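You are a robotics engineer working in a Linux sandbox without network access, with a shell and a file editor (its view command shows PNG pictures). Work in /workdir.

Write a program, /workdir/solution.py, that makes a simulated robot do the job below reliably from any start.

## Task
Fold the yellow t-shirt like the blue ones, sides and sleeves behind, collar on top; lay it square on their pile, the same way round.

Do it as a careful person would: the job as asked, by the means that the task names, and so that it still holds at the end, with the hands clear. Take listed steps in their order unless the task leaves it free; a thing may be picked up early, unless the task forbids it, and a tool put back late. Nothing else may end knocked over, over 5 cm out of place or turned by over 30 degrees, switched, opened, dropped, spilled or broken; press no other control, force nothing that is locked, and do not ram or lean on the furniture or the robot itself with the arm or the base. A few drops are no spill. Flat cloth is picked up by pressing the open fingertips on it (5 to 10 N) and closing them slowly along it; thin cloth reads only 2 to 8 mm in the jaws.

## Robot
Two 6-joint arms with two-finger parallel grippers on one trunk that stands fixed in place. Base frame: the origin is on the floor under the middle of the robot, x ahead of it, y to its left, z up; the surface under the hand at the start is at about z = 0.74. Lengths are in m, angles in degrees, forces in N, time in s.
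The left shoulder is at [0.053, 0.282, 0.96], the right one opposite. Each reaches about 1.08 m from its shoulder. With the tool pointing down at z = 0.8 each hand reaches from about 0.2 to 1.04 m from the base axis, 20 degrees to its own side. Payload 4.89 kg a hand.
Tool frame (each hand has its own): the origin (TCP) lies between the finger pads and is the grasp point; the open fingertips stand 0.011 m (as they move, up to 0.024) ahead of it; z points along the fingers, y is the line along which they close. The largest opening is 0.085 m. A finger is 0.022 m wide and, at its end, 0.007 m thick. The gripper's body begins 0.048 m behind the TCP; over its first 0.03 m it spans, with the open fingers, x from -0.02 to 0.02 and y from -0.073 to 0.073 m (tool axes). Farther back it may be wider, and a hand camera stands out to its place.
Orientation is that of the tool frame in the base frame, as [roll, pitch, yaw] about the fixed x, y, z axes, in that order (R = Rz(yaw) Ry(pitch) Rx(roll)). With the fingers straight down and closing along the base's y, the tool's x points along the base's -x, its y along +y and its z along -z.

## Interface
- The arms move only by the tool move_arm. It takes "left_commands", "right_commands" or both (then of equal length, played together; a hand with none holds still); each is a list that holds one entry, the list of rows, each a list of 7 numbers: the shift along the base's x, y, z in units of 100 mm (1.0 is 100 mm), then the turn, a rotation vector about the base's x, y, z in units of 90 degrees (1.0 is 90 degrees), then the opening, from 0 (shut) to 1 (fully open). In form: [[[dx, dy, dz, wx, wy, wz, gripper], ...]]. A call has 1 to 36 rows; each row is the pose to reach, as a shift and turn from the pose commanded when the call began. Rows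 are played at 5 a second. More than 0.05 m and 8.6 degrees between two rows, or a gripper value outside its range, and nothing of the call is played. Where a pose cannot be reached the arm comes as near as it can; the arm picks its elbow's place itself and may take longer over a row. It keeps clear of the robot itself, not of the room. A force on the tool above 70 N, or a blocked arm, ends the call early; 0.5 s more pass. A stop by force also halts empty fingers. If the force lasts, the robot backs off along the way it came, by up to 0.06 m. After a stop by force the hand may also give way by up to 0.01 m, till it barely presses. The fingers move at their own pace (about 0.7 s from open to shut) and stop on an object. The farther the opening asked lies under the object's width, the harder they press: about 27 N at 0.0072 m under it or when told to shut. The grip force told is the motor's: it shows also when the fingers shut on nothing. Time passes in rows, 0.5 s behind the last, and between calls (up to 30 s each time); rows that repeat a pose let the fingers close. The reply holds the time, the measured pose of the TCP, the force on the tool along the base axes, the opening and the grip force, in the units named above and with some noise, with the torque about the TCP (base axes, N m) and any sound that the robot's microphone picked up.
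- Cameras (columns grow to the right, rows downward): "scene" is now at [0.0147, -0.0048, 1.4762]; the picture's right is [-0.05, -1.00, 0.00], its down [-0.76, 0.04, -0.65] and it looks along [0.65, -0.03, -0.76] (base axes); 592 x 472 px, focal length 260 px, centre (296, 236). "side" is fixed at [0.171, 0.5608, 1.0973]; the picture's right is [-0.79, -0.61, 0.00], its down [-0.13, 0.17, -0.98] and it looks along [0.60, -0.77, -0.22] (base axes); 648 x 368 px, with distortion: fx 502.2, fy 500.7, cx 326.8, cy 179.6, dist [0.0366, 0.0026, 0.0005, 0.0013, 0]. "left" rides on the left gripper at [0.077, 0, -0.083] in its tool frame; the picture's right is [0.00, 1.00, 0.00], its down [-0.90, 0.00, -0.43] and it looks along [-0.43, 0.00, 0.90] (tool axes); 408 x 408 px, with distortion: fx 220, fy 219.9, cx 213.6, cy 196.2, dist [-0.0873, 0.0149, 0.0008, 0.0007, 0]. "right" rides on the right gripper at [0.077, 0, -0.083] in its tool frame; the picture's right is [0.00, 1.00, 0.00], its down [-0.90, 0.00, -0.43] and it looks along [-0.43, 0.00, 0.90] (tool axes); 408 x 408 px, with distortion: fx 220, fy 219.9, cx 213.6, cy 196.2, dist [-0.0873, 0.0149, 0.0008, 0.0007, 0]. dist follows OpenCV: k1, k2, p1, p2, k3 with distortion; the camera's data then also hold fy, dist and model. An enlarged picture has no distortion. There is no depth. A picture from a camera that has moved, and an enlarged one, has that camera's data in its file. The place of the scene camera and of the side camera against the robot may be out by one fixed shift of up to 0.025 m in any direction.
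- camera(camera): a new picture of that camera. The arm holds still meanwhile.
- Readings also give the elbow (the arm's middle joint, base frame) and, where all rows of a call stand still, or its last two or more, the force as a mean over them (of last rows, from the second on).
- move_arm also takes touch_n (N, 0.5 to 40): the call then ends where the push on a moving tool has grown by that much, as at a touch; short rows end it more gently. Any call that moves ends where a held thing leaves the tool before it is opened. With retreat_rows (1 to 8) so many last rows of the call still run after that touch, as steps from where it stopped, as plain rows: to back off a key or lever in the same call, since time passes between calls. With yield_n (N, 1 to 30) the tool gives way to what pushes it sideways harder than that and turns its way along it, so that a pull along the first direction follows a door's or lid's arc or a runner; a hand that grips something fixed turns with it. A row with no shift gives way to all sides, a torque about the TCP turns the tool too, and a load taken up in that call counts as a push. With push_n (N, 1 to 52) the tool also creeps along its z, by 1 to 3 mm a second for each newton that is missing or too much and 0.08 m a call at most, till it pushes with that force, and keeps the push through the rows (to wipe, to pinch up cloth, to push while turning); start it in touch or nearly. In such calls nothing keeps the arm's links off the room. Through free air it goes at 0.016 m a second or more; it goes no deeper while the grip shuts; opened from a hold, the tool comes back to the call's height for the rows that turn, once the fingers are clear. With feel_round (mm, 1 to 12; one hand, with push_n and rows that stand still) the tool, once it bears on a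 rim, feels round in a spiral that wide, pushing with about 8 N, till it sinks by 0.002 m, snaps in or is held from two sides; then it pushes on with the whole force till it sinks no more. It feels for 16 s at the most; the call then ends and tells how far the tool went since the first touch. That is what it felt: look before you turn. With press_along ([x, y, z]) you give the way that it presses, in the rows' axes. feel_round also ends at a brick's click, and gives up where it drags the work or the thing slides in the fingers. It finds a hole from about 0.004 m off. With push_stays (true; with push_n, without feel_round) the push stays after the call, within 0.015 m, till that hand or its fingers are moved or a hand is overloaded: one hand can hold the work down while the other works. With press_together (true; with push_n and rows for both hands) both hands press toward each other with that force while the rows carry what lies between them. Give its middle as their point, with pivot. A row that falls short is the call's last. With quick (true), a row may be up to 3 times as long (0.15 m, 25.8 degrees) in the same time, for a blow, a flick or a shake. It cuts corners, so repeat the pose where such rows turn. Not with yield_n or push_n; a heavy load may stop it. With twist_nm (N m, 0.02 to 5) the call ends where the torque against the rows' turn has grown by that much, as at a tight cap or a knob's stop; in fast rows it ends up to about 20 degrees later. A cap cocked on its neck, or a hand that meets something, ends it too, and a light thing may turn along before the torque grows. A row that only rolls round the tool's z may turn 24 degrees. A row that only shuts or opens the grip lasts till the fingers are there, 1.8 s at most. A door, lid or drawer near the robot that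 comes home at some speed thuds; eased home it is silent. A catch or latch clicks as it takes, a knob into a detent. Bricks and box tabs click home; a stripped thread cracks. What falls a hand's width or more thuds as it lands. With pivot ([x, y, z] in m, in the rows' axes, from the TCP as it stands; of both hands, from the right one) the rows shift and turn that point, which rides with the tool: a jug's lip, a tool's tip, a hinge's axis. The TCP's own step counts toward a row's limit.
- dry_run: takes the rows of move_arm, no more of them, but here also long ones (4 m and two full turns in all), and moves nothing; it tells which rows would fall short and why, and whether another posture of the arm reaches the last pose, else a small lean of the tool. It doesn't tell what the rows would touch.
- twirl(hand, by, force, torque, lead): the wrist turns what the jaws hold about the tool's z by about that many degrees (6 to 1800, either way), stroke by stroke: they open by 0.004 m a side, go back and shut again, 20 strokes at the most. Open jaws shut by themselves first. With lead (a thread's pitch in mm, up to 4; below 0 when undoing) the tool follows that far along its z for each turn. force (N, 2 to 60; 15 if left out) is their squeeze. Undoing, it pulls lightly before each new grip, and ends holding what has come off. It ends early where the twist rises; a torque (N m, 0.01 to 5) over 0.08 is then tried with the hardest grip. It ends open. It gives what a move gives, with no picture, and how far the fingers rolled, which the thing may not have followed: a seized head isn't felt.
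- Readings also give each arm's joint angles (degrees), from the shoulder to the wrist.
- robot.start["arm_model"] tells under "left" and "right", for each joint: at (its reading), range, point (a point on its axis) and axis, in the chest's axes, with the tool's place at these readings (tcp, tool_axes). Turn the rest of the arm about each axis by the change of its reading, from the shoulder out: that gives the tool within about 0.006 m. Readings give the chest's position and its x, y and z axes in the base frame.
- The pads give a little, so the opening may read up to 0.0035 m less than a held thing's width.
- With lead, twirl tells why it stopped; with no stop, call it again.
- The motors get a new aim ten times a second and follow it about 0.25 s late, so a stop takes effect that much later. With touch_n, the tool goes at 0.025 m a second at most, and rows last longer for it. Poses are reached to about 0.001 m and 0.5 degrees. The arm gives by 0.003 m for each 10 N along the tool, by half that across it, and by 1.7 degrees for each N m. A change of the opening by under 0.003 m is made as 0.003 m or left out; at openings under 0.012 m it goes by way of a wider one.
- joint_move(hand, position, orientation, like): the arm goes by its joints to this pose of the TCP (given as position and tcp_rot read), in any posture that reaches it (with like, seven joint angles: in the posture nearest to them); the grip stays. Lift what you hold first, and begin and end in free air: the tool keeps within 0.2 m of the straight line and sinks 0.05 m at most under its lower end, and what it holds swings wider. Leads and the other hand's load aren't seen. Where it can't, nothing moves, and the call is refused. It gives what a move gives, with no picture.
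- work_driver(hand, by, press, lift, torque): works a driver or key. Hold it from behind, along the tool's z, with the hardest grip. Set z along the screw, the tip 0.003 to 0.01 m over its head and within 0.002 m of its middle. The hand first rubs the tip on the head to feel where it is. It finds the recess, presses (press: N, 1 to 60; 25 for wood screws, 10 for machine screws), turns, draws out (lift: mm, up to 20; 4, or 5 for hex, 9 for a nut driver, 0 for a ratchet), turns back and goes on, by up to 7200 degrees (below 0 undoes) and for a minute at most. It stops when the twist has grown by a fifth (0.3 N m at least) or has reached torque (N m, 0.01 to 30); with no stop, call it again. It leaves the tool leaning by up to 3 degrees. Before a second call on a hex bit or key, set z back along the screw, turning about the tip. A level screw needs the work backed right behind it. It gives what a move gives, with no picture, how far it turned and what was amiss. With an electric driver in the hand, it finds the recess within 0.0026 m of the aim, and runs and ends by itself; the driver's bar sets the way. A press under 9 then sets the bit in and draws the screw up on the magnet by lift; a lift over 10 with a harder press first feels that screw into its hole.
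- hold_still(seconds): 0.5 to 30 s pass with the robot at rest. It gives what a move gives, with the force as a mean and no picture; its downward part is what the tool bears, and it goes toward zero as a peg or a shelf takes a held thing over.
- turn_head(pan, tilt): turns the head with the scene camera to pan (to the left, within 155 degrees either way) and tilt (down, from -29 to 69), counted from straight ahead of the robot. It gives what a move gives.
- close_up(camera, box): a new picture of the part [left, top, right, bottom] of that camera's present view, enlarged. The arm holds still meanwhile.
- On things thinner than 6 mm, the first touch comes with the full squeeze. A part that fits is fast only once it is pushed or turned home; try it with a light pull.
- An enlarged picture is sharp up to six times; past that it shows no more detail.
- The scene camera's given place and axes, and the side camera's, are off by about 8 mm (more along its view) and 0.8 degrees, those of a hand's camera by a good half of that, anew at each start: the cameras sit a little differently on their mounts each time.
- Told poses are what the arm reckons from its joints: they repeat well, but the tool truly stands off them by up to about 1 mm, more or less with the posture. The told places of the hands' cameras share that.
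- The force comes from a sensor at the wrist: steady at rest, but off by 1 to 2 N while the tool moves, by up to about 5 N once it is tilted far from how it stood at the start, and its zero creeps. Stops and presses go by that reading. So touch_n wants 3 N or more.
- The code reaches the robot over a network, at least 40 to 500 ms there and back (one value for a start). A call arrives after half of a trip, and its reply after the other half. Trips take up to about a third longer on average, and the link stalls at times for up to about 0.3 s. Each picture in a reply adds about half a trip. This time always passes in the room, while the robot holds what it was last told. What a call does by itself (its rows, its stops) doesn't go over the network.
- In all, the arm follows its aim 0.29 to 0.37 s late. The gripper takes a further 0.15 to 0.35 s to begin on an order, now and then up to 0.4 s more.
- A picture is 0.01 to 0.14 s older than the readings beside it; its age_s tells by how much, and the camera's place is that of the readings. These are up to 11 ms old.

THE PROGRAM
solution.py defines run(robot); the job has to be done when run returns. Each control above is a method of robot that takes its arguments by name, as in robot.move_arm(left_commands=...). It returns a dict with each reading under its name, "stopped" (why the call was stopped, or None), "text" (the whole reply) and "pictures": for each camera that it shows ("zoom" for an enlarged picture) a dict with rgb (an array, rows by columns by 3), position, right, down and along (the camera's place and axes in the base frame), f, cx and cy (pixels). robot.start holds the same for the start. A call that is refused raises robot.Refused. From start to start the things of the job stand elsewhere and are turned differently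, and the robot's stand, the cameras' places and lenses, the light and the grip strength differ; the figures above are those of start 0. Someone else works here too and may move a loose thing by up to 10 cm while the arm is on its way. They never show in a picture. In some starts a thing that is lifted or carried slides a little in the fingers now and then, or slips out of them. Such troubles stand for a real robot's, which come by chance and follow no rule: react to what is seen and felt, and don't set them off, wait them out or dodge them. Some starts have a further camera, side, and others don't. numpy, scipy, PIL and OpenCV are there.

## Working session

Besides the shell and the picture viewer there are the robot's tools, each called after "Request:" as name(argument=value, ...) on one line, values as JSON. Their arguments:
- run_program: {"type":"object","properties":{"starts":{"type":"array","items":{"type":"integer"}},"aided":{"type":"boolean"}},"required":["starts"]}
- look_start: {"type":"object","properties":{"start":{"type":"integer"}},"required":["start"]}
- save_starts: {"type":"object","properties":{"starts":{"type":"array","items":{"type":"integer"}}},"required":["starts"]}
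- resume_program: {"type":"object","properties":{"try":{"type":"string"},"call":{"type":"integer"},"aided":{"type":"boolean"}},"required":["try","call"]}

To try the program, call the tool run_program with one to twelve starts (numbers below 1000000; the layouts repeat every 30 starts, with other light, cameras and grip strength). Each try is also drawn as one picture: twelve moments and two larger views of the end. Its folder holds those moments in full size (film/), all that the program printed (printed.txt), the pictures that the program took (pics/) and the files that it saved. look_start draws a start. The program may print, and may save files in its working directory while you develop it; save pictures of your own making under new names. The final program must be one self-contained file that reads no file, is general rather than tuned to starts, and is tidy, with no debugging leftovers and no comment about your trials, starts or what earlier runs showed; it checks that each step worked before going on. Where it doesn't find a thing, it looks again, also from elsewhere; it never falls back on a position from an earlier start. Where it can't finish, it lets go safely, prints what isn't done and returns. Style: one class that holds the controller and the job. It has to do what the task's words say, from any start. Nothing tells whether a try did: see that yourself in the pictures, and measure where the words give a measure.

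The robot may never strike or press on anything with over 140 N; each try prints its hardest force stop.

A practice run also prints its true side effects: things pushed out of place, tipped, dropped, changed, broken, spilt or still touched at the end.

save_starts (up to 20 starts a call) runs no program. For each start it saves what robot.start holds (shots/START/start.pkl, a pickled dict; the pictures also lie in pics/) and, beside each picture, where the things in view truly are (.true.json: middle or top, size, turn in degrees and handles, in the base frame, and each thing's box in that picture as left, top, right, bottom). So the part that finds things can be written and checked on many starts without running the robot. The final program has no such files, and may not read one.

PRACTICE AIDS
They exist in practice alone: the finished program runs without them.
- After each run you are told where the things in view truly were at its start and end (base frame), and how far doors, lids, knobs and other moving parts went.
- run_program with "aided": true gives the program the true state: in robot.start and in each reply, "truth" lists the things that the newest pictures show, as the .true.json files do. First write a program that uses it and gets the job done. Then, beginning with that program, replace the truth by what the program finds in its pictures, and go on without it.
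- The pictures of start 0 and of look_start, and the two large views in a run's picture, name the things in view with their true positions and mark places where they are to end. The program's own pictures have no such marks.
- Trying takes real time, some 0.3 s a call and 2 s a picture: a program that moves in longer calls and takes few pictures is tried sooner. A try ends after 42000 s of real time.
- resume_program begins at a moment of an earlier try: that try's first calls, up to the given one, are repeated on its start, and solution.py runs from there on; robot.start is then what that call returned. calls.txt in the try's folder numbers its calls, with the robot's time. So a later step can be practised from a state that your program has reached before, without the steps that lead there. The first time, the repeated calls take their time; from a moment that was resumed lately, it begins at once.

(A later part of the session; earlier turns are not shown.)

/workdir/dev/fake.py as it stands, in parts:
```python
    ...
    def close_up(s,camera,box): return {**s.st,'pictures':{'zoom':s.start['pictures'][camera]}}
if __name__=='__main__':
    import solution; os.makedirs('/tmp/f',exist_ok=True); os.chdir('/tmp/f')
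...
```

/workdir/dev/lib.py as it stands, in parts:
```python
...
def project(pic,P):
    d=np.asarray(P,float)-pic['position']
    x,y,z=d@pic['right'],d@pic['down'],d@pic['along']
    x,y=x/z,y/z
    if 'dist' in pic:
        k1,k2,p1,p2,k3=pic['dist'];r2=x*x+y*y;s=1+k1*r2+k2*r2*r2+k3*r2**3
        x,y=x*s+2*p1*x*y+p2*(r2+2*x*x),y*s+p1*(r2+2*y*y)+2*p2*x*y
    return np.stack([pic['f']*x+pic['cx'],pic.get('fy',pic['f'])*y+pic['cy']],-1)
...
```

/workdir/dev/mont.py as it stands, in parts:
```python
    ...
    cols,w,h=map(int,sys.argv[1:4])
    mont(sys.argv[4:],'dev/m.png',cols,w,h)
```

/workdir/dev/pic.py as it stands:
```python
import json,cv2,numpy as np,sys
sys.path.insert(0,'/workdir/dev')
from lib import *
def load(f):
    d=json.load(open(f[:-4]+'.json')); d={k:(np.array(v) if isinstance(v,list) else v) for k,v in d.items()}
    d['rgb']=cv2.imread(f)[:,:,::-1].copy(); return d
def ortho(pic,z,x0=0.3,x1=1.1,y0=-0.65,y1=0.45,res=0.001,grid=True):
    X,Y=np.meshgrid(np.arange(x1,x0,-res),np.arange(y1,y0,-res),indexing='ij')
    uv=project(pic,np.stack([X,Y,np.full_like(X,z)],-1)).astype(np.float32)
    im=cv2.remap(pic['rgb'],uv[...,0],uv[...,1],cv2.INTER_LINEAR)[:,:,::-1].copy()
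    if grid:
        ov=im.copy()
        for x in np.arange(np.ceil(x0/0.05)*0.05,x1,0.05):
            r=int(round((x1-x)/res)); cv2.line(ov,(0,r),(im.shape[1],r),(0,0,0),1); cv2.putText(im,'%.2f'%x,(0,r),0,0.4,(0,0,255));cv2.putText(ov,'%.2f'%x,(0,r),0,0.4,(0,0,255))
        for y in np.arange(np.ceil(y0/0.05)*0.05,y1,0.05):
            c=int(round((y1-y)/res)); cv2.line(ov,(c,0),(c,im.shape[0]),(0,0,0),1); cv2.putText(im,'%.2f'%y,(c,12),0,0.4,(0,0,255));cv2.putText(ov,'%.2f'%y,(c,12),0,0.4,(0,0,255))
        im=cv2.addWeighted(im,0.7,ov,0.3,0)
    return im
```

Request:
run_program(starts=[0,1,2,3,8,9,11,12,14,15,22,29], aided=true)

```text
start 0: the program ran to its end; ended at 102 s after 68 calls; force stops 0; side effects: none; picture: runs/010_start0/film.png
truly, at the start (base frame, m): yellow t-shirt middle [0.69, -0.027, 0.742], its own corners (two of the hem, then the upper outer ends) [[0.462, -0.197, 0.742], [0.456, 0.135, 0.742], [0.8, 0.227, 0.743], [0.809, -0.277, 0.743]], the middle of its top edge [0.893, -0.023, 0.742], 100% lying open; folded blue t-shirt middle [0.623, -0.402, 0.771], turned -90.0 degrees; folded blue t-shirt middle [0.633, -0.399, 0.75], turned -93.0 degrees
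truly, at the end (base frame, m): yellow t-shirt middle [0.603, -0.398, 0.794], its own corners (two of the hem, then the upper outer ends) [[0.704, -0.345, 0.787], [0.713, -0.446, 0.786], [0.635, -0.339, 0.791], [0.633, -0.448, 0.8]], the middle of its top edge [0.716, -0.39, 0.784], 27% lying open; folded blue t-shirt middle [0.623, -0.402, 0.771], turned -90.0 degrees; folded blue t-shirt middle [0.633, -0.399, 0.75], turned -93.0 degrees
(35, 0.55, ('u', 5), (45, 30))

start 1: the program ran to its end; ended at 101 s after 67 calls; force stops 0; side effects: none; picture: runs/010_start1/film.png
truly, at the start (base frame, m): yellow t-shirt middle [0.648, -0.063, 0.742], its own corners (two of the hem, then the upper outer ends) [[0.411, -0.221, 0.742], [0.423, 0.111, 0.742], [0.771, 0.185, 0.743], [0.754, -0.319, 0.743]], the middle of its top edge [0.851, -0.07, 0.742], 100% lying open; folded blue t-shirt middle [0.599, -0.444, 0.771], turned -83.0 degrees; folded blue t-shirt middle [0.61, -0.435, 0.75], turned -86.0 degrees
truly, at the end (base frame, m): yellow t-shirt middle [0.59, -0.446, 0.794], its own corners (two of the hem, then the upper outer ends) [[0.692, -0.371, 0.787], [0.682, -0.493, 0.786], [0.624, -0.397, 0.791], [0.624, -0.473, 0.793]], the middle of its top edge [0.697, -0.424, 0.783], 27% lying open; folded blue t-shirt middle [0.599, -0.444, 0.771], turned -83.0 degrees; folded blue t-shirt middle [0.61, -0.435, 0.75], turned -86.0 degrees
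(35, 0.75, ('v', 5), (45, 0))

start 2: the program ran to its end; ended at 104 s after 67 calls; force stops 0; side effects: none; picture: runs/010_start2/film.png
truly, at the start (base frame, m): yellow t-shirt middle [0.656, -0.053, 0.742], its own corners (two of the hem, then the upper outer ends) [[0.43, -0.227, 0.742], [0.419, 0.106, 0.742], [0.762, 0.203, 0.743], [0.779, -0.301, 0.743]], the middle of its top edge [0.859, -0.046, 0.742], 100% lying open; folded blue t-shirt middle [0.518, -0.435, 0.771], turned -90.0 degrees; folded blue t-shirt middle [0.528, -0.432, 0.75], turned -92.0 degrees
truly, at the end (base frame, m): yellow t-shirt middle [0.505, -0.431, 0.795], its own corners (two of the hem, then the upper outer ends) [[0.62, -0.377, 0.794], [0.61, -0.483, 0.79], [0.535, -0.368, 0.792], [0.54, -0.42, 0.791]], the middle of its top edge [0.614, -0.415, 0.788], 27% lying open; folded blue t-shirt middle [0.518, -0.435, 0.771], turned -89.0 degrees; folded blue t-shirt middle [0.528, -0.432, 0.75], turned -92.0 degrees
truly, parts that move: door lever turns from 0 (shut) to 40 (open) degrees: -0 at the start, -0 to -0 on the way, -0 at the end
(20, 0.55, ('u', 10), (60, 30))

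start 3: the program ran to its end; ended at 112 s after 67 calls; force stops 0; side effects: none; picture: runs/010_start3/film.png
truly, at the start (base frame, m): yellow t-shirt middle [0.696, 0.1, 0.742], its own corners (two of the hem, then the upper outer ends) [[0.485, -0.092, 0.742], [0.447, 0.239, 0.742], [0.782, 0.363, 0.743], [0.839, -0.138, 0.743]], the middle of its top edge [0.898, 0.123, 0.742], 100% lying open; folded blue t-shirt middle [0.591, -0.302, 0.771], turned -90.0 degrees; folded blue t-shirt middle [0.601, -0.299, 0.75], turned -93.0 degrees
truly, at the end (base frame, m): yellow t-shirt middle [0.582, -0.299, 0.794], its own corners (two of the hem, then the upper outer ends) [[0.685, -0.218, 0.789], [0.675, -0.375, 0.787], [0.605, -0.244, 0.791], [0.606, -0.335, 0.795]], the middle of its top edge [0.697, -0.284, 0.783], 29% lying open; folded blue t-shirt middle [0.591, -0.302, 0.771], turned -90.0 degrees; folded blue t-shirt middle [0.601, -0.299, 0.75], turned -93.0 degrees
(20, 0.75, ('t', 5), (0, 0))

start 8: the program ran to its end; ended at 100 s after 66 calls; force stops 0; side effects: none; picture: runs/010_start8/film.png
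truly, at the start (base frame, m): yellow t-shirt middle [0.655, -0.044, 0.742], its own corners (two of the hem, then the upper outer ends) [[0.426, -0.214, 0.742], [0.421, 0.119, 0.742], [0.766, 0.21, 0.743], [0.774, -0.294, 0.743]], the middle of its top edge [0.858, -0.041, 0.742], 100% lying open; folded blue t-shirt middle [0.579, -0.456, 0.771], turned -88.0 degrees; folded blue t-shirt middle [0.589, -0.451, 0.75], turned -90.0 degrees; door lever middle [0.972, 0.461, 1.021], turned to -0.0 degrees (shut 0.0, open 40.0)
truly, at the end (base frame, m): yellow t-shirt middle [0.569, -0.453, 0.795], its own corners (two of the hem, then the upper outer ends) [[0.669, -0.393, 0.786], [0.662, -0.508, 0.792], [0.593, -0.398, 0.792], [0.612, -0.496, 0.804]], the middle of its top edge [0.684, -0.44, 0.783], 27% lying open; folded blue t-shirt middle [0.579, -0.456, 0.771], turned -88.0 degrees; folded blue t-shirt middle [0.589, -0.451, 0.75], turned -90.0 degrees
truly, parts that move: door lever turns from 0 (shut) to 40 (open) degrees: -0 at the start, -0 to -0 on the way, -0 at the end
(35, 0.55, ('t', 8), (45, 30))

start 9: the program ran to its end; ended at 114 s after 69 calls; force stops 0; side effects: none; picture: runs/010_start9/film.png
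truly, at the start (base frame, m): yellow t-shirt middle [0.605, -0.05, 0.742], its own corners (two of the hem, then the upper outer ends) [[0.363, -0.2, 0.742], [0.386, 0.132, 0.742], [0.737, 0.194, 0.743], [0.702, -0.31, 0.743]], the middle of its top edge [0.807, -0.064, 0.742], 100% lying open; folded blue t-shirt middle [0.507, -0.428, 0.771], turned -91.0 degrees; folded blue t-shirt middle [0.517, -0.426, 0.75], turned -94.0 degrees
truly, at the end (base frame, m): yellow t-shirt middle [0.49, -0.426, 0.795], its own corners (two of the hem, then the upper outer ends) [[0.585, -0.377, 0.787], [0.572, -0.473, 0.796], [0.531, -0.379, 0.795], [0.525, -0.452, 0.793]], the middle of its top edge [0.598, -0.415, 0.783], 26% lying open; folded blue t-shirt middle [0.507, -0.428, 0.771], turned -91.0 degrees; folded blue t-shirt middle [0.517, -0.426, 0.75], turned -94.0 degrees
truly, parts that move: door lever turns from 0 (shut) to 40 (open) degrees: -0 at the start, -0 to -0 on the way, -0 at the end
(20, 0.75, ('u', 3), (45, 30))

start 11: the program ran to its end; ended at 108 s after 66 calls; force stops 0; side effects: none; picture: runs/010_start11/film.png
truly, at the start (base frame, m): yellow t-shirt middle [0.67, 0.106, 0.742], its own corners (two of the hem, then the upper outer ends) [[0.444, -0.067, 0.742], [0.434, 0.266, 0.742], [0.777, 0.362, 0.743], [0.792, -0.142, 0.743]], the middle of its top edge [0.873, 0.113, 0.742], 100% lying open; folded blue t-shirt middle [0.595, -0.292, 0.771], turned -82.0 degrees; folded blue t-shirt middle [0.606, -0.282, 0.75], turned -84.0 degrees; door lever middle [1.022, 0.612, 1.021], turned to -0.0 degrees (shut 0.0, open 40.0)
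truly, at the end (base frame, m): yellow t-shirt middle [0.582, -0.293, 0.793], its own corners (two of the hem, then the upper outer ends) [[0.67, -0.226, 0.789], [0.684, -0.334, 0.787], [0.608, -0.256, 0.786], [0.613, -0.335, 0.794]], the middle of its top edge [0.698, -0.266, 0.783], 29% lying open; folded blue t-shirt middle [0.595, -0.292, 0.771], turned -82.0 degrees; folded blue t-shirt middle [0.606, -0.282, 0.75], turned -84.0 degrees
truly, parts that move: door lever turns from 0 (shut) to 40 (open) degrees: -0 at the start, -0 to -0 on the way, -0 at the end
(10, 0.75, ('v', 10), (0, 0))

start 12: the program ran to its end; ended at 107 s after 66 calls; force stops 0; side effects: none; picture: runs/010_start12/film.png
truly, at the start (base frame, m): yellow t-shirt middle [0.643, -0.012, 0.742], its own corners (two of the hem, then the upper outer ends) [[0.409, -0.174, 0.742], [0.415, 0.159, 0.742], [0.762, 0.238, 0.743], [0.754, -0.266, 0.743]], the middle of its top edge [0.846, -0.015, 0.742], 100% lying open; folded blue t-shirt middle [0.628, -0.397, 0.771], turned -95.0 degrees; folded blue t-shirt middle [0.638, -0.399, 0.75], turned -98.0 degrees
truly, at the end (base frame, m): yellow t-shirt middle [0.619, -0.395, 0.794], its own corners (two of the hem, then the upper outer ends) [[0.731, -0.337, 0.786], [0.713, -0.478, 0.787], [0.653, -0.372, 0.79], [0.643, -0.432, 0.796]], the middle of its top edge [0.73, -0.401, 0.783], 29% lying open; folded blue t-shirt middle [0.628, -0.397, 0.771], turned -95.0 degrees; folded blue t-shirt middle [0.638, -0.399, 0.75], turned -98.0 degrees
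(35, 0.75, ('t', 3), (30, 30))

start 14: the program ran to its end; ended at 114 s after 67 calls; force stops 0; side effects: none; picture: runs/010_start14/film.png
truly, at the start (base frame, m): yellow t-shirt middle [0.652, -0.005, 0.742], its own corners (two of the hem, then the upper outer ends) [[0.416, -0.165, 0.742], [0.425, 0.168, 0.742], [0.774, 0.244, 0.743], [0.76, -0.261, 0.743]], the middle of its top edge [0.855, -0.011, 0.742], 100% lying open; folded blue t-shirt middle [0.563, -0.36, 0.771], turned -89.0 degrees; folded blue t-shirt middle [0.573, -0.356, 0.75], turned -91.0 degrees; door lever middle [1.022, 0.511, 1.021], turned to -0.0 degrees (shut 0.0, open 40.0)
truly, at the end (base frame, m): yellow t-shirt middle [0.552, -0.358, 0.794], its own corners (two of the hem, then the upper outer ends) [[0.658, -0.299, 0.786], [0.653, -0.418, 0.793], [0.593, -0.311, 0.791], [0.583, -0.4, 0.805]], the middle of its top edge [0.662, -0.345, 0.783], 29% lying open; folded blue t-shirt middle [0.563, -0.36, 0.771], turned -89.0 degrees; folded blue t-shirt middle [0.573, -0.356, 0.75], turned -91.0 degrees
truly, parts that move: door lever turns from 0 (shut) to 40 (open) degrees: -0 at the start, -0 to -0 on the way, -0 at the end
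(35, 0.9, ('u', 5), (0, 0))

start 15: the program ran to its end; ended at 121 s after 65 calls; force stops 0; side effects: none; picture: runs/010_start15/film.png
truly, at the start (base frame, m): yellow t-shirt middle [0.649, -0.009, 0.742], its own corners (two of the hem, then the upper outer ends) [[0.421, -0.181, 0.742], [0.414, 0.152, 0.742], [0.758, 0.246, 0.743], [0.77, -0.259, 0.743]], the middle of its top edge [0.852, -0.004, 0.742], 100% lying open; folded blue t-shirt middle [0.611, -0.4, 0.771], turned -92.0 degrees; folded blue t-shirt middle [0.621, -0.399, 0.75], turned -94.0 degrees
truly, at the end (base frame, m): yellow t-shirt middle [0.605, -0.405, 0.794], its own corners (two of the hem, then the upper outer ends) [[0.726, -0.331, 0.787], [0.703, -0.479, 0.786], [0.643, -0.356, 0.791], [0.649, -0.452, 0.799]], the middle of its top edge [0.712, -0.391, 0.786], 28% lying open; folded blue t-shirt middle [0.611, -0.4, 0.771], turned -92.0 degrees; folded blue t-shirt middle [0.621, -0.399, 0.75], turned -94.0 degrees
truly, parts that move: door lever turns from 0 (shut) to 40 (open) degrees: -0 at the start, -0 to -0 on the way, -0 at the end
(20, 0.9, ('v', 3), (45, 30))

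start 22: the program ran to its end; ended at 116 s after 66 calls; force stops 0; side effects: none; picture: runs/010_start22/film.png
truly, at the start (base frame, m): yellow t-shirt middle [0.64, -0.037, 0.742], its own corners (two of the hem, then the upper outer ends) [[0.407, -0.201, 0.742], [0.41, 0.132, 0.742], [0.757, 0.214, 0.743], [0.752, -0.29, 0.743]], the middle of its top edge [0.843, -0.039, 0.742], 100% lying open; folded blue t-shirt middle [0.543, -0.438, 0.771], turned -88.0 degrees; folded blue t-shirt middle [0.553, -0.433, 0.75], turned -91.0 degrees
truly, at the end (base frame, m): yellow t-shirt middle [0.526, -0.436, 0.794], its own corners (two of the hem, then the upper outer ends) [[0.616, -0.389, 0.791], [0.628, -0.487, 0.786], [0.548, -0.374, 0.791], [0.567, -0.487, 0.797]], the middle of its top edge [0.639, -0.418, 0.783], 28% lying open; folded blue t-shirt middle [0.543, -0.438, 0.771], turned -88.0 degrees; folded blue t-shirt middle [0.553, -0.433, 0.75], turned -91.0 degrees
(35, 0.55, ('u', 15), (60, 30))

start 29: the program ran to its end; ended at 100 s after 66 calls; force stops 0; side effects: none; picture: runs/010_start29/film.png
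truly, at the start (base frame, m): yellow t-shirt middle [0.64, -0.021, 0.742], its own corners (two of the hem, then the upper outer ends) [[0.415, -0.196, 0.742], [0.402, 0.136, 0.742], [0.744, 0.236, 0.743], [0.765, -0.268, 0.743]], the middle of its top edge [0.843, -0.013, 0.742], 100% lying open; folded blue t-shirt middle [0.535, -0.366, 0.771], turned -90.0 degrees; folded blue t-shirt middle [0.545, -0.363, 0.75], turned -93.0 degrees
truly, at the end (base frame, m): yellow t-shirt middle [0.524, -0.371, 0.794], its own corners (two of the hem, then the upper outer ends) [[0.639, -0.309, 0.789], [0.619, -0.435, 0.786], [0.551, -0.301, 0.791], [0.561, -0.419, 0.802]], the middle of its top edge [0.635, -0.362, 0.784], 27% lying open; folded blue t-shirt middle [0.535, -0.366, 0.771], turned -90.0 degrees; folded blue t-shirt middle [0.545, -0.363, 0.75], turned -93.0 degrees
(10, 0.55, ('t', 5), (45, 30))
```

```bash
cd /workdir; cat > dev/sheet.py <<'E'
import sys,glob,os;sys.path.insert(0,'/workdir/dev')
from pic import *
def sheet(run,names,starts,w,h,cols=None,out='dev/m.png'):
    ims=[]
    for s in starts:
        for n in names:
            f=glob.glob(f'/workdir/runs/{run}_start{s}/v_{n}.png')+glob.glob(f'/workdir/runs/{run}_start{s}/v_{n}.jpg'); c=np.zeros((h,w,3),np.uint8)
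            if f:
                im=cv2.imread(f[0]); k=max(w/im.shape[1],h/im.shape[0])
                im=cv2.resize(im,(int(im.shape[1]*k+.999),int(im.shape[0]*k+.999)),interpolation=cv2.INTER_AREA)
                y,x=(im.shape[0]-h)//2,(im.shape[1]-w)//2; c=im[y:y+h,x:x+w].copy()
            cv2.putText(c,f'{s}:{n}',(3,14),0,0.5,(0,0,255),1); ims.append(c)
    cols=cols or len(names)
    while len(ims)%cols: ims.append(np.zeros((h,w,3),np.uint8))
    cv2.imwrite(out,np.vstack([np.hstack(ims[i:i+cols]) for i in range(0,len(ims),cols)]))
if __name__=='__main__':
    run=sys.argv[1]; st=sys.argv[3].split(',') if sys.argv[3]!='all' else sorted((d.split('start')[-1] for d in glob.glob(f'/workdir/runs/{run}_start*')),key=int)
    sheet(run,sys.argv[2].split(','),st,*map(int,sys.argv[4:]))
E
python3 dev/sheet.py 010 2_scene,3_scene,5_scene,A_scene all 240 200 8
```

```text
(no output)
```

View /workdir/dev/m.png

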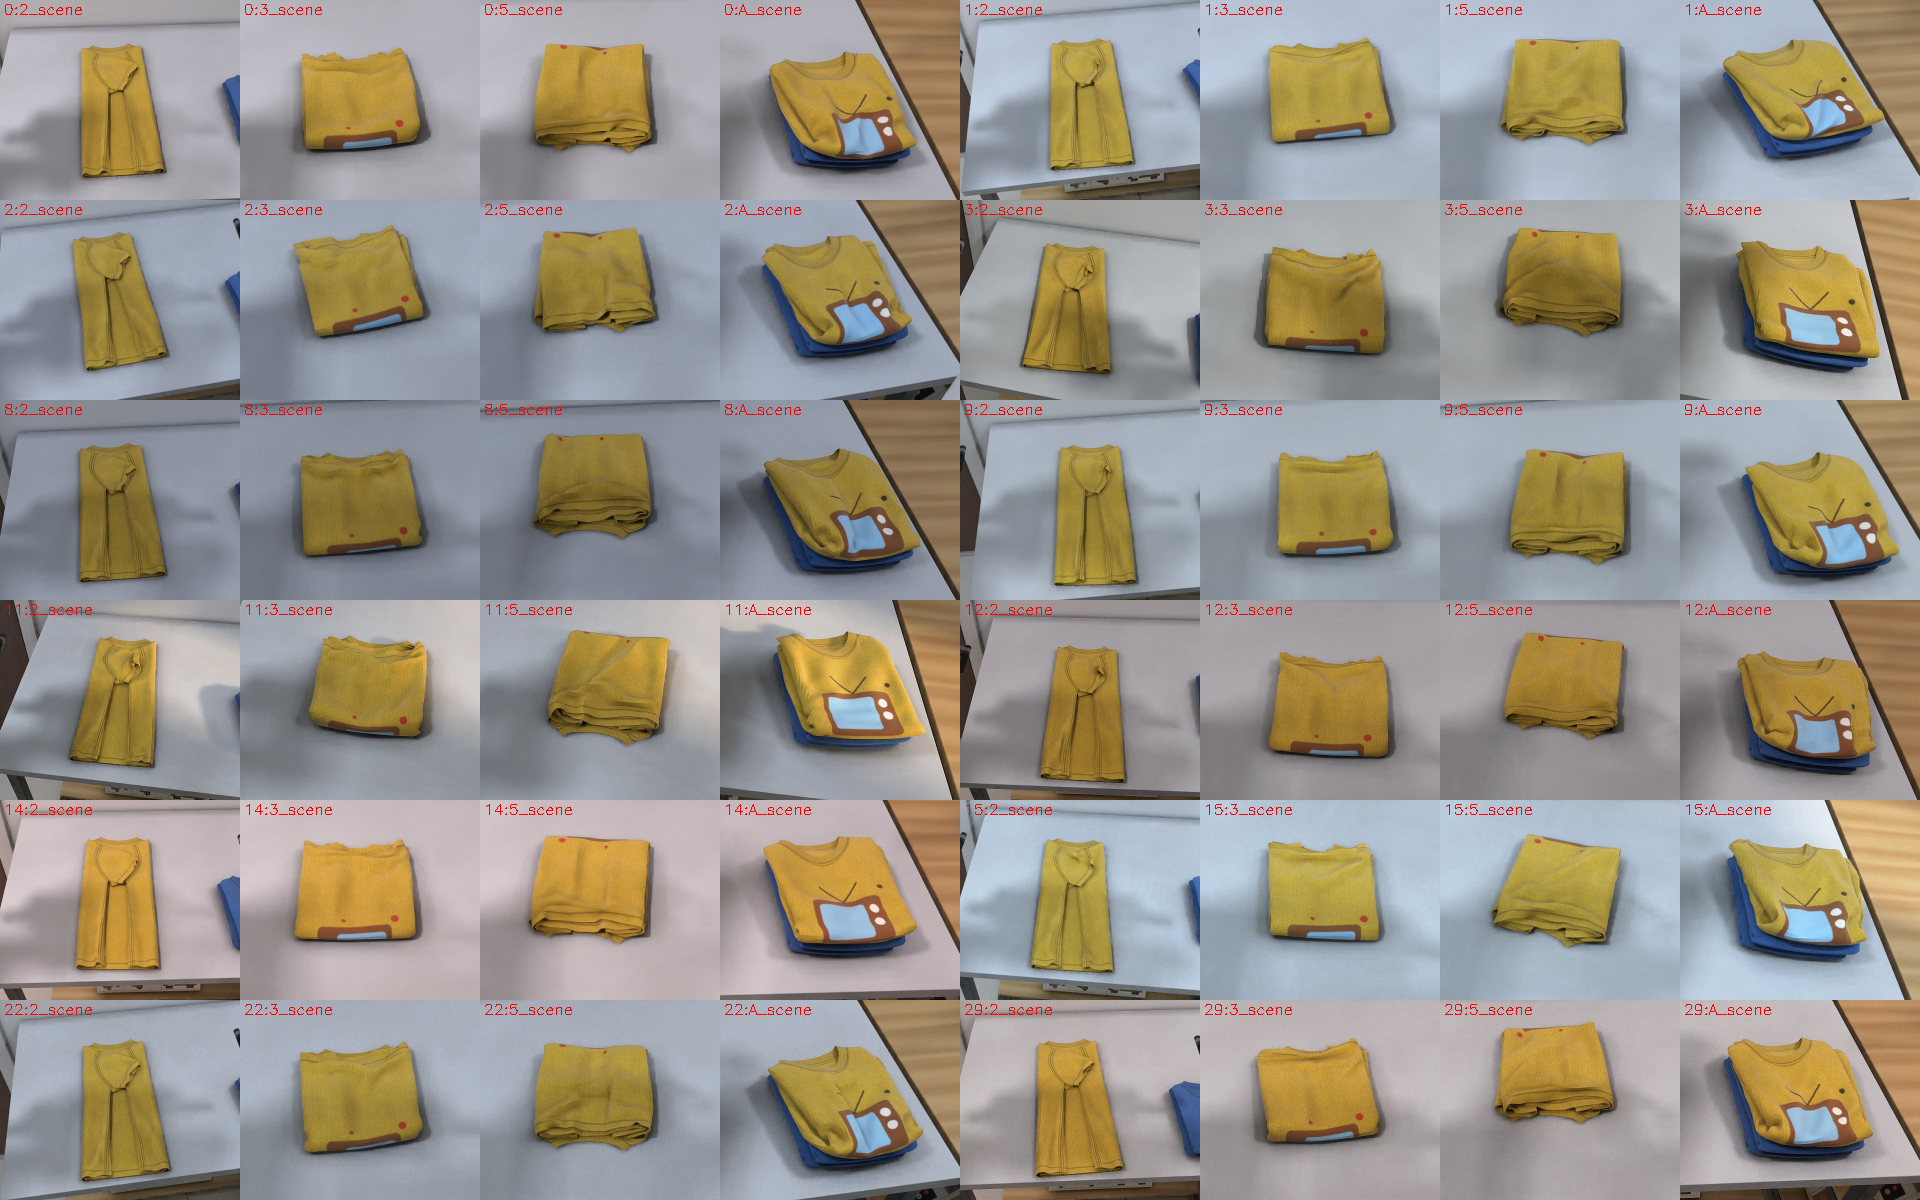

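```bash
cd /workdir; python3 dev/sheet.py 010 6_side,7_side,8_side,9_side,A_side,A_right 3,11,14 320 280; for s in 3 11 14; do grep -E "gam|tl|packet|closed|lifted|laid" runs/010_start$s/log.txt | tail -9 | cut -c1-110; done; tail -1 runs/010_start14/log.txt
```

```text
packet L 0.203 W 0.176 [ 0.99137655  0.13104403 -0.        ]
left gam 30 slack 0.016
right gam 0 slack 0.046
tl 35
closed t=90.3 wall=2627 l:z0.7718 F5.2 w0.0077 r:z0.7731 F9.9 w0.007 
left gam 30 slack 0.016
right gam 0 slack 0.046
lifted t=94.4 wall=2861 l:z1.0227 F-0.9 w0.007 r:z1.022 F-0.4 w0.007 
laid t=103.9 wall=3362 l:z0.8153 F1.4 w0.007 r:z0.8164 F2.8 w0.0067 
packet L 0.205 W 0.162 [ 0.99906776 -0.04316959  0.        ]
left gam 25 slack 0.015
right gam 0 slack 0.094
tl 35
closed t=88.1 wall=2859 l:z0.7715 F6.3 w0.008 r:z0.772 F7.4 w0.008 
left gam 25 slack 0.015
right gam 0 slack 0.094
lifted t=92.0 wall=3118 l:z1.0245 F-0.6 w0.0076 r:z1.0237 F-0.8 w0.0076 
laid t=101.0 wall=3570 l:z0.815 F-0.2 w0.0076 r:z0.8162 F1.2 w0.0076 
packet L 0.200 W 0.185 [ 0.99624059 -0.08662962  0.        ]
left gam 40 slack 0.019
right gam 0 slack 0.109
tl 35
closed t=91.4 wall=2702 l:z0.7716 F7.3 w0.0077 r:z0.7716 F8.0 w0.0064 
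left gam 40 slack 0.020
right gam 0 slack 0.108
lifted t=95.5 wall=2958 l:z1.0234 F-1.1 w0.0072 r:z1.0239 F-1.2 w0.0061 
laid t=105.0 wall=3473 l:z0.8156 F2.7 w0.0067 r:z0.8154 F1.1 w0.0061 
{'name': 'yellow t-shirt', 'centre': [0.552, -0.358, 0.794], 'corners': [[0.458, -0.27, 0.793], [0.464, -0.448, 0.8], [0.663, -0.444, 0.801], [0.649, -0.255, 0.795]], 'top_z': 0.814, 'own_corners': [[0.658, -0.299, 0.786], [0.653, -0.418, 0.793], [0.593, -0.311, 0.791], [0.583, -0.4, 0.805]], 'lies_open': 0.29, 'neck': [0.662, -0.345, 0.783]}
```

View /workdir/dev/m.png

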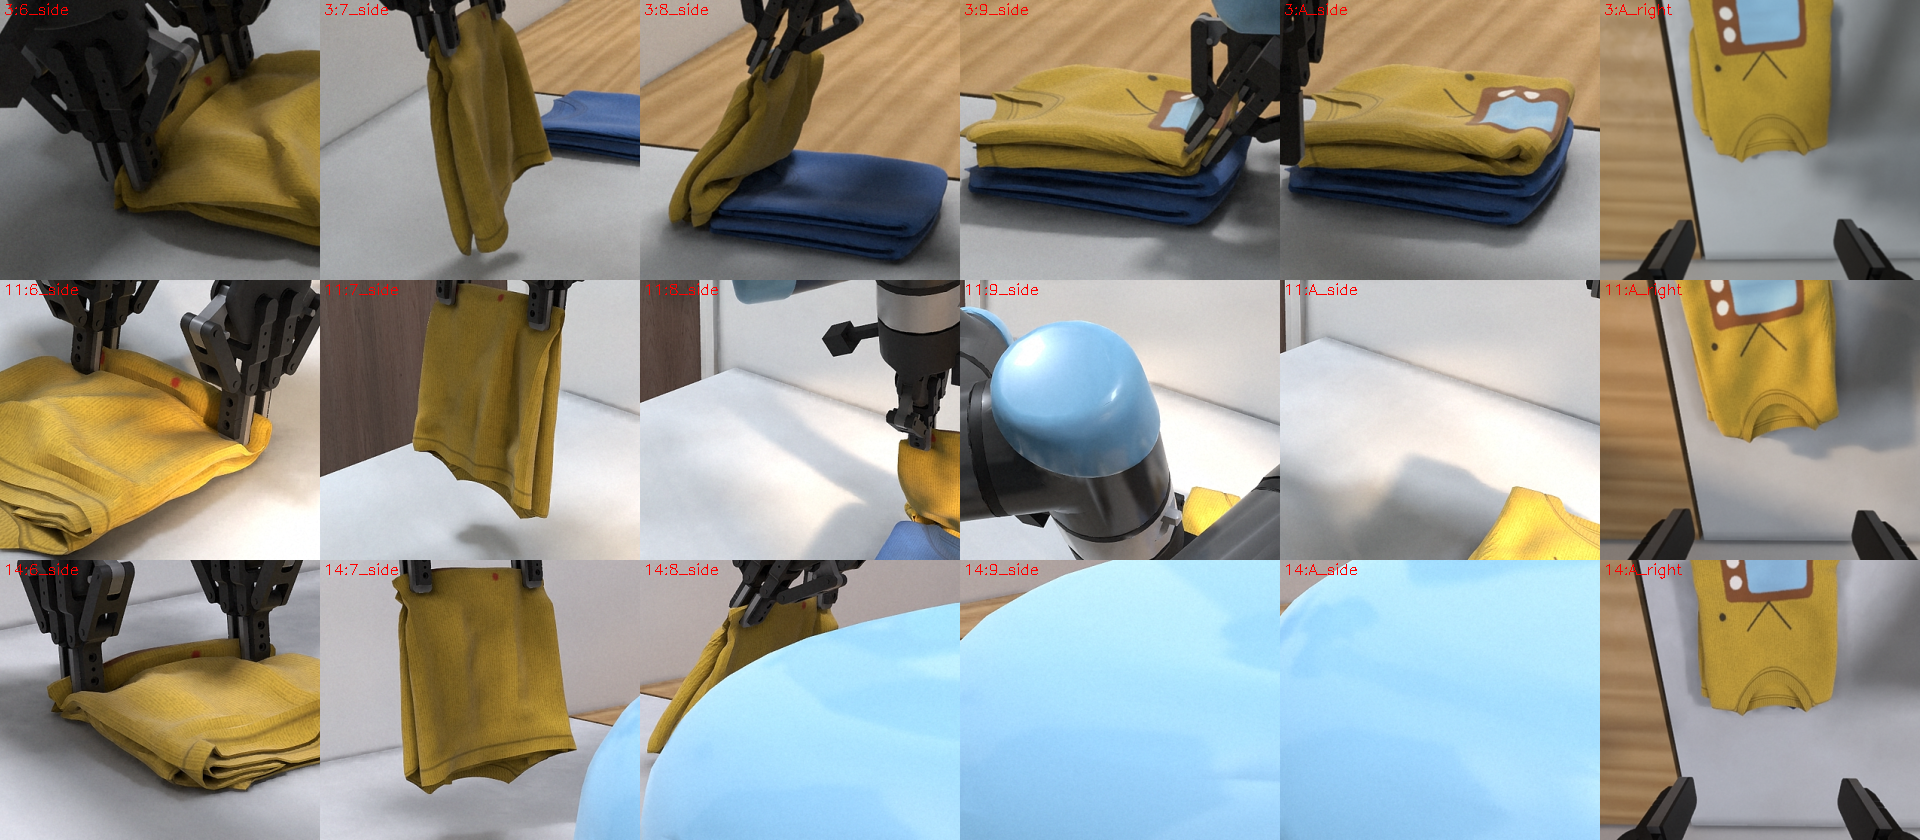

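```bash
cd /workdir; cat > dev/look2.py <<'E'
import sys,ast;sys.path.insert(0,'/workdir/dev')
from pic import *
ims=[]
for s,lab in ((0,'35 .55'),(1,'35 .75'),(12,'35 .75'),(14,'35 .9'),(2,'20 .55'),(9,'20 .75'),(15,'20 .9'),(29,'10 .55')):
    d=f'runs/010_start{s}/'; T=[ast.literal_eval(l) for l in open(d+'log.txt') if l.startswith('{')]
    t=T[1]; n=np.array(t['neck']); c=np.array(t['own_corners']); o=(c[0]+c[1])/2; a=(n-o); a[2]=0; a/=np.linalg.norm(a); v=np.cross([0,0,1],a)
    print(s,lab,'top',t['top_z'],[x['top_z'] for x in T],'corners v',((np.array(t['corners'])-o)@v).round(3),'own',((c-o)@v).round(3),((c-o)@a).round(3))
    p=load(d+'v_2_scene.png'); U,W=np.meshgrid(np.arange(0.48,-0.03,-0.001),np.arange(0.12,-0.12,-0.001),indexing='ij')
    P=o*[1,1,0]+U[...,None]*a+W[...,None]*v+[0,0,0.746]; uv=project(p,P).astype(np.float32)
    im=cv2.remap(p['rgb'],uv[...,0],uv[...,1],cv2.INTER_CUBIC)[:,:,::-1].copy(); cv2.putText(im,f'{s} {lab}',(3,14),0,0.5,(0,0,255),1); ims.append(im)
cv2.imwrite('dev/m.png',np.hstack(ims))
E
python3 dev/look2.py
```

```text
0 35 .55 top 0.765 [0.764, 0.765, 0.781, 0.781, 0.822] corners v [ 0.089 -0.09  -0.082  0.082] own [-0.036  0.036 -0.061  0.048] [-0.     0.     0.327  0.322]
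1 35 .75 top 0.769 [0.764, 0.769, 0.772, 0.772, 0.82] corners v [-0.092 -0.087  0.087  0.093] own [-0.038  0.038 -0.04   0.03 ] [-0.001  0.001  0.327  0.319]
12 35 .75 top 0.772 [0.767, 0.772, 0.777, 0.776, 0.819] corners v [ 0.09  -0.094 -0.081  0.083] own [-0.039  0.039 -0.037  0.031] [ 0.001 -0.001  0.328  0.322]
14 35 .9 top 0.762 [0.761, 0.762, 0.772, 0.771, 0.814] corners v [ 0.087 -0.093 -0.088  0.091] own [-0.035  0.035 -0.05   0.046] [-0.001  0.001  0.335  0.329]
2 20 .55 top 0.767 [0.769, 0.767, 0.778, 0.778, 0.819] corners v [ 0.091 -0.087 -0.082  0.081] own [-0.038  0.038 -0.059 -0.008] [-0.002  0.002  0.322  0.328]
9 20 .75 top 0.773 [0.771, 0.773, 0.776, 0.775, 0.82] corners v [-0.087 -0.08   0.082  0.088] own [-0.035  0.035 -0.042  0.02 ] [-0.001  0.001  0.327  0.326]
15 20 .9 top 0.767 [0.762, 0.767, 0.777, 0.776, 0.825] corners v [ 0.088 -0.092 -0.079  0.082] own [-0.034  0.034 -0.043  0.045] [-0.002  0.002  0.331  0.327]
29 10 .55 top 0.766 [0.762, 0.766, 0.779, 0.774, 0.822] corners v [ 0.096 -0.09  -0.082  0.082] own [-0.042  0.042 -0.06   0.054] [ 0.001 -0.001  0.326  0.322]
```

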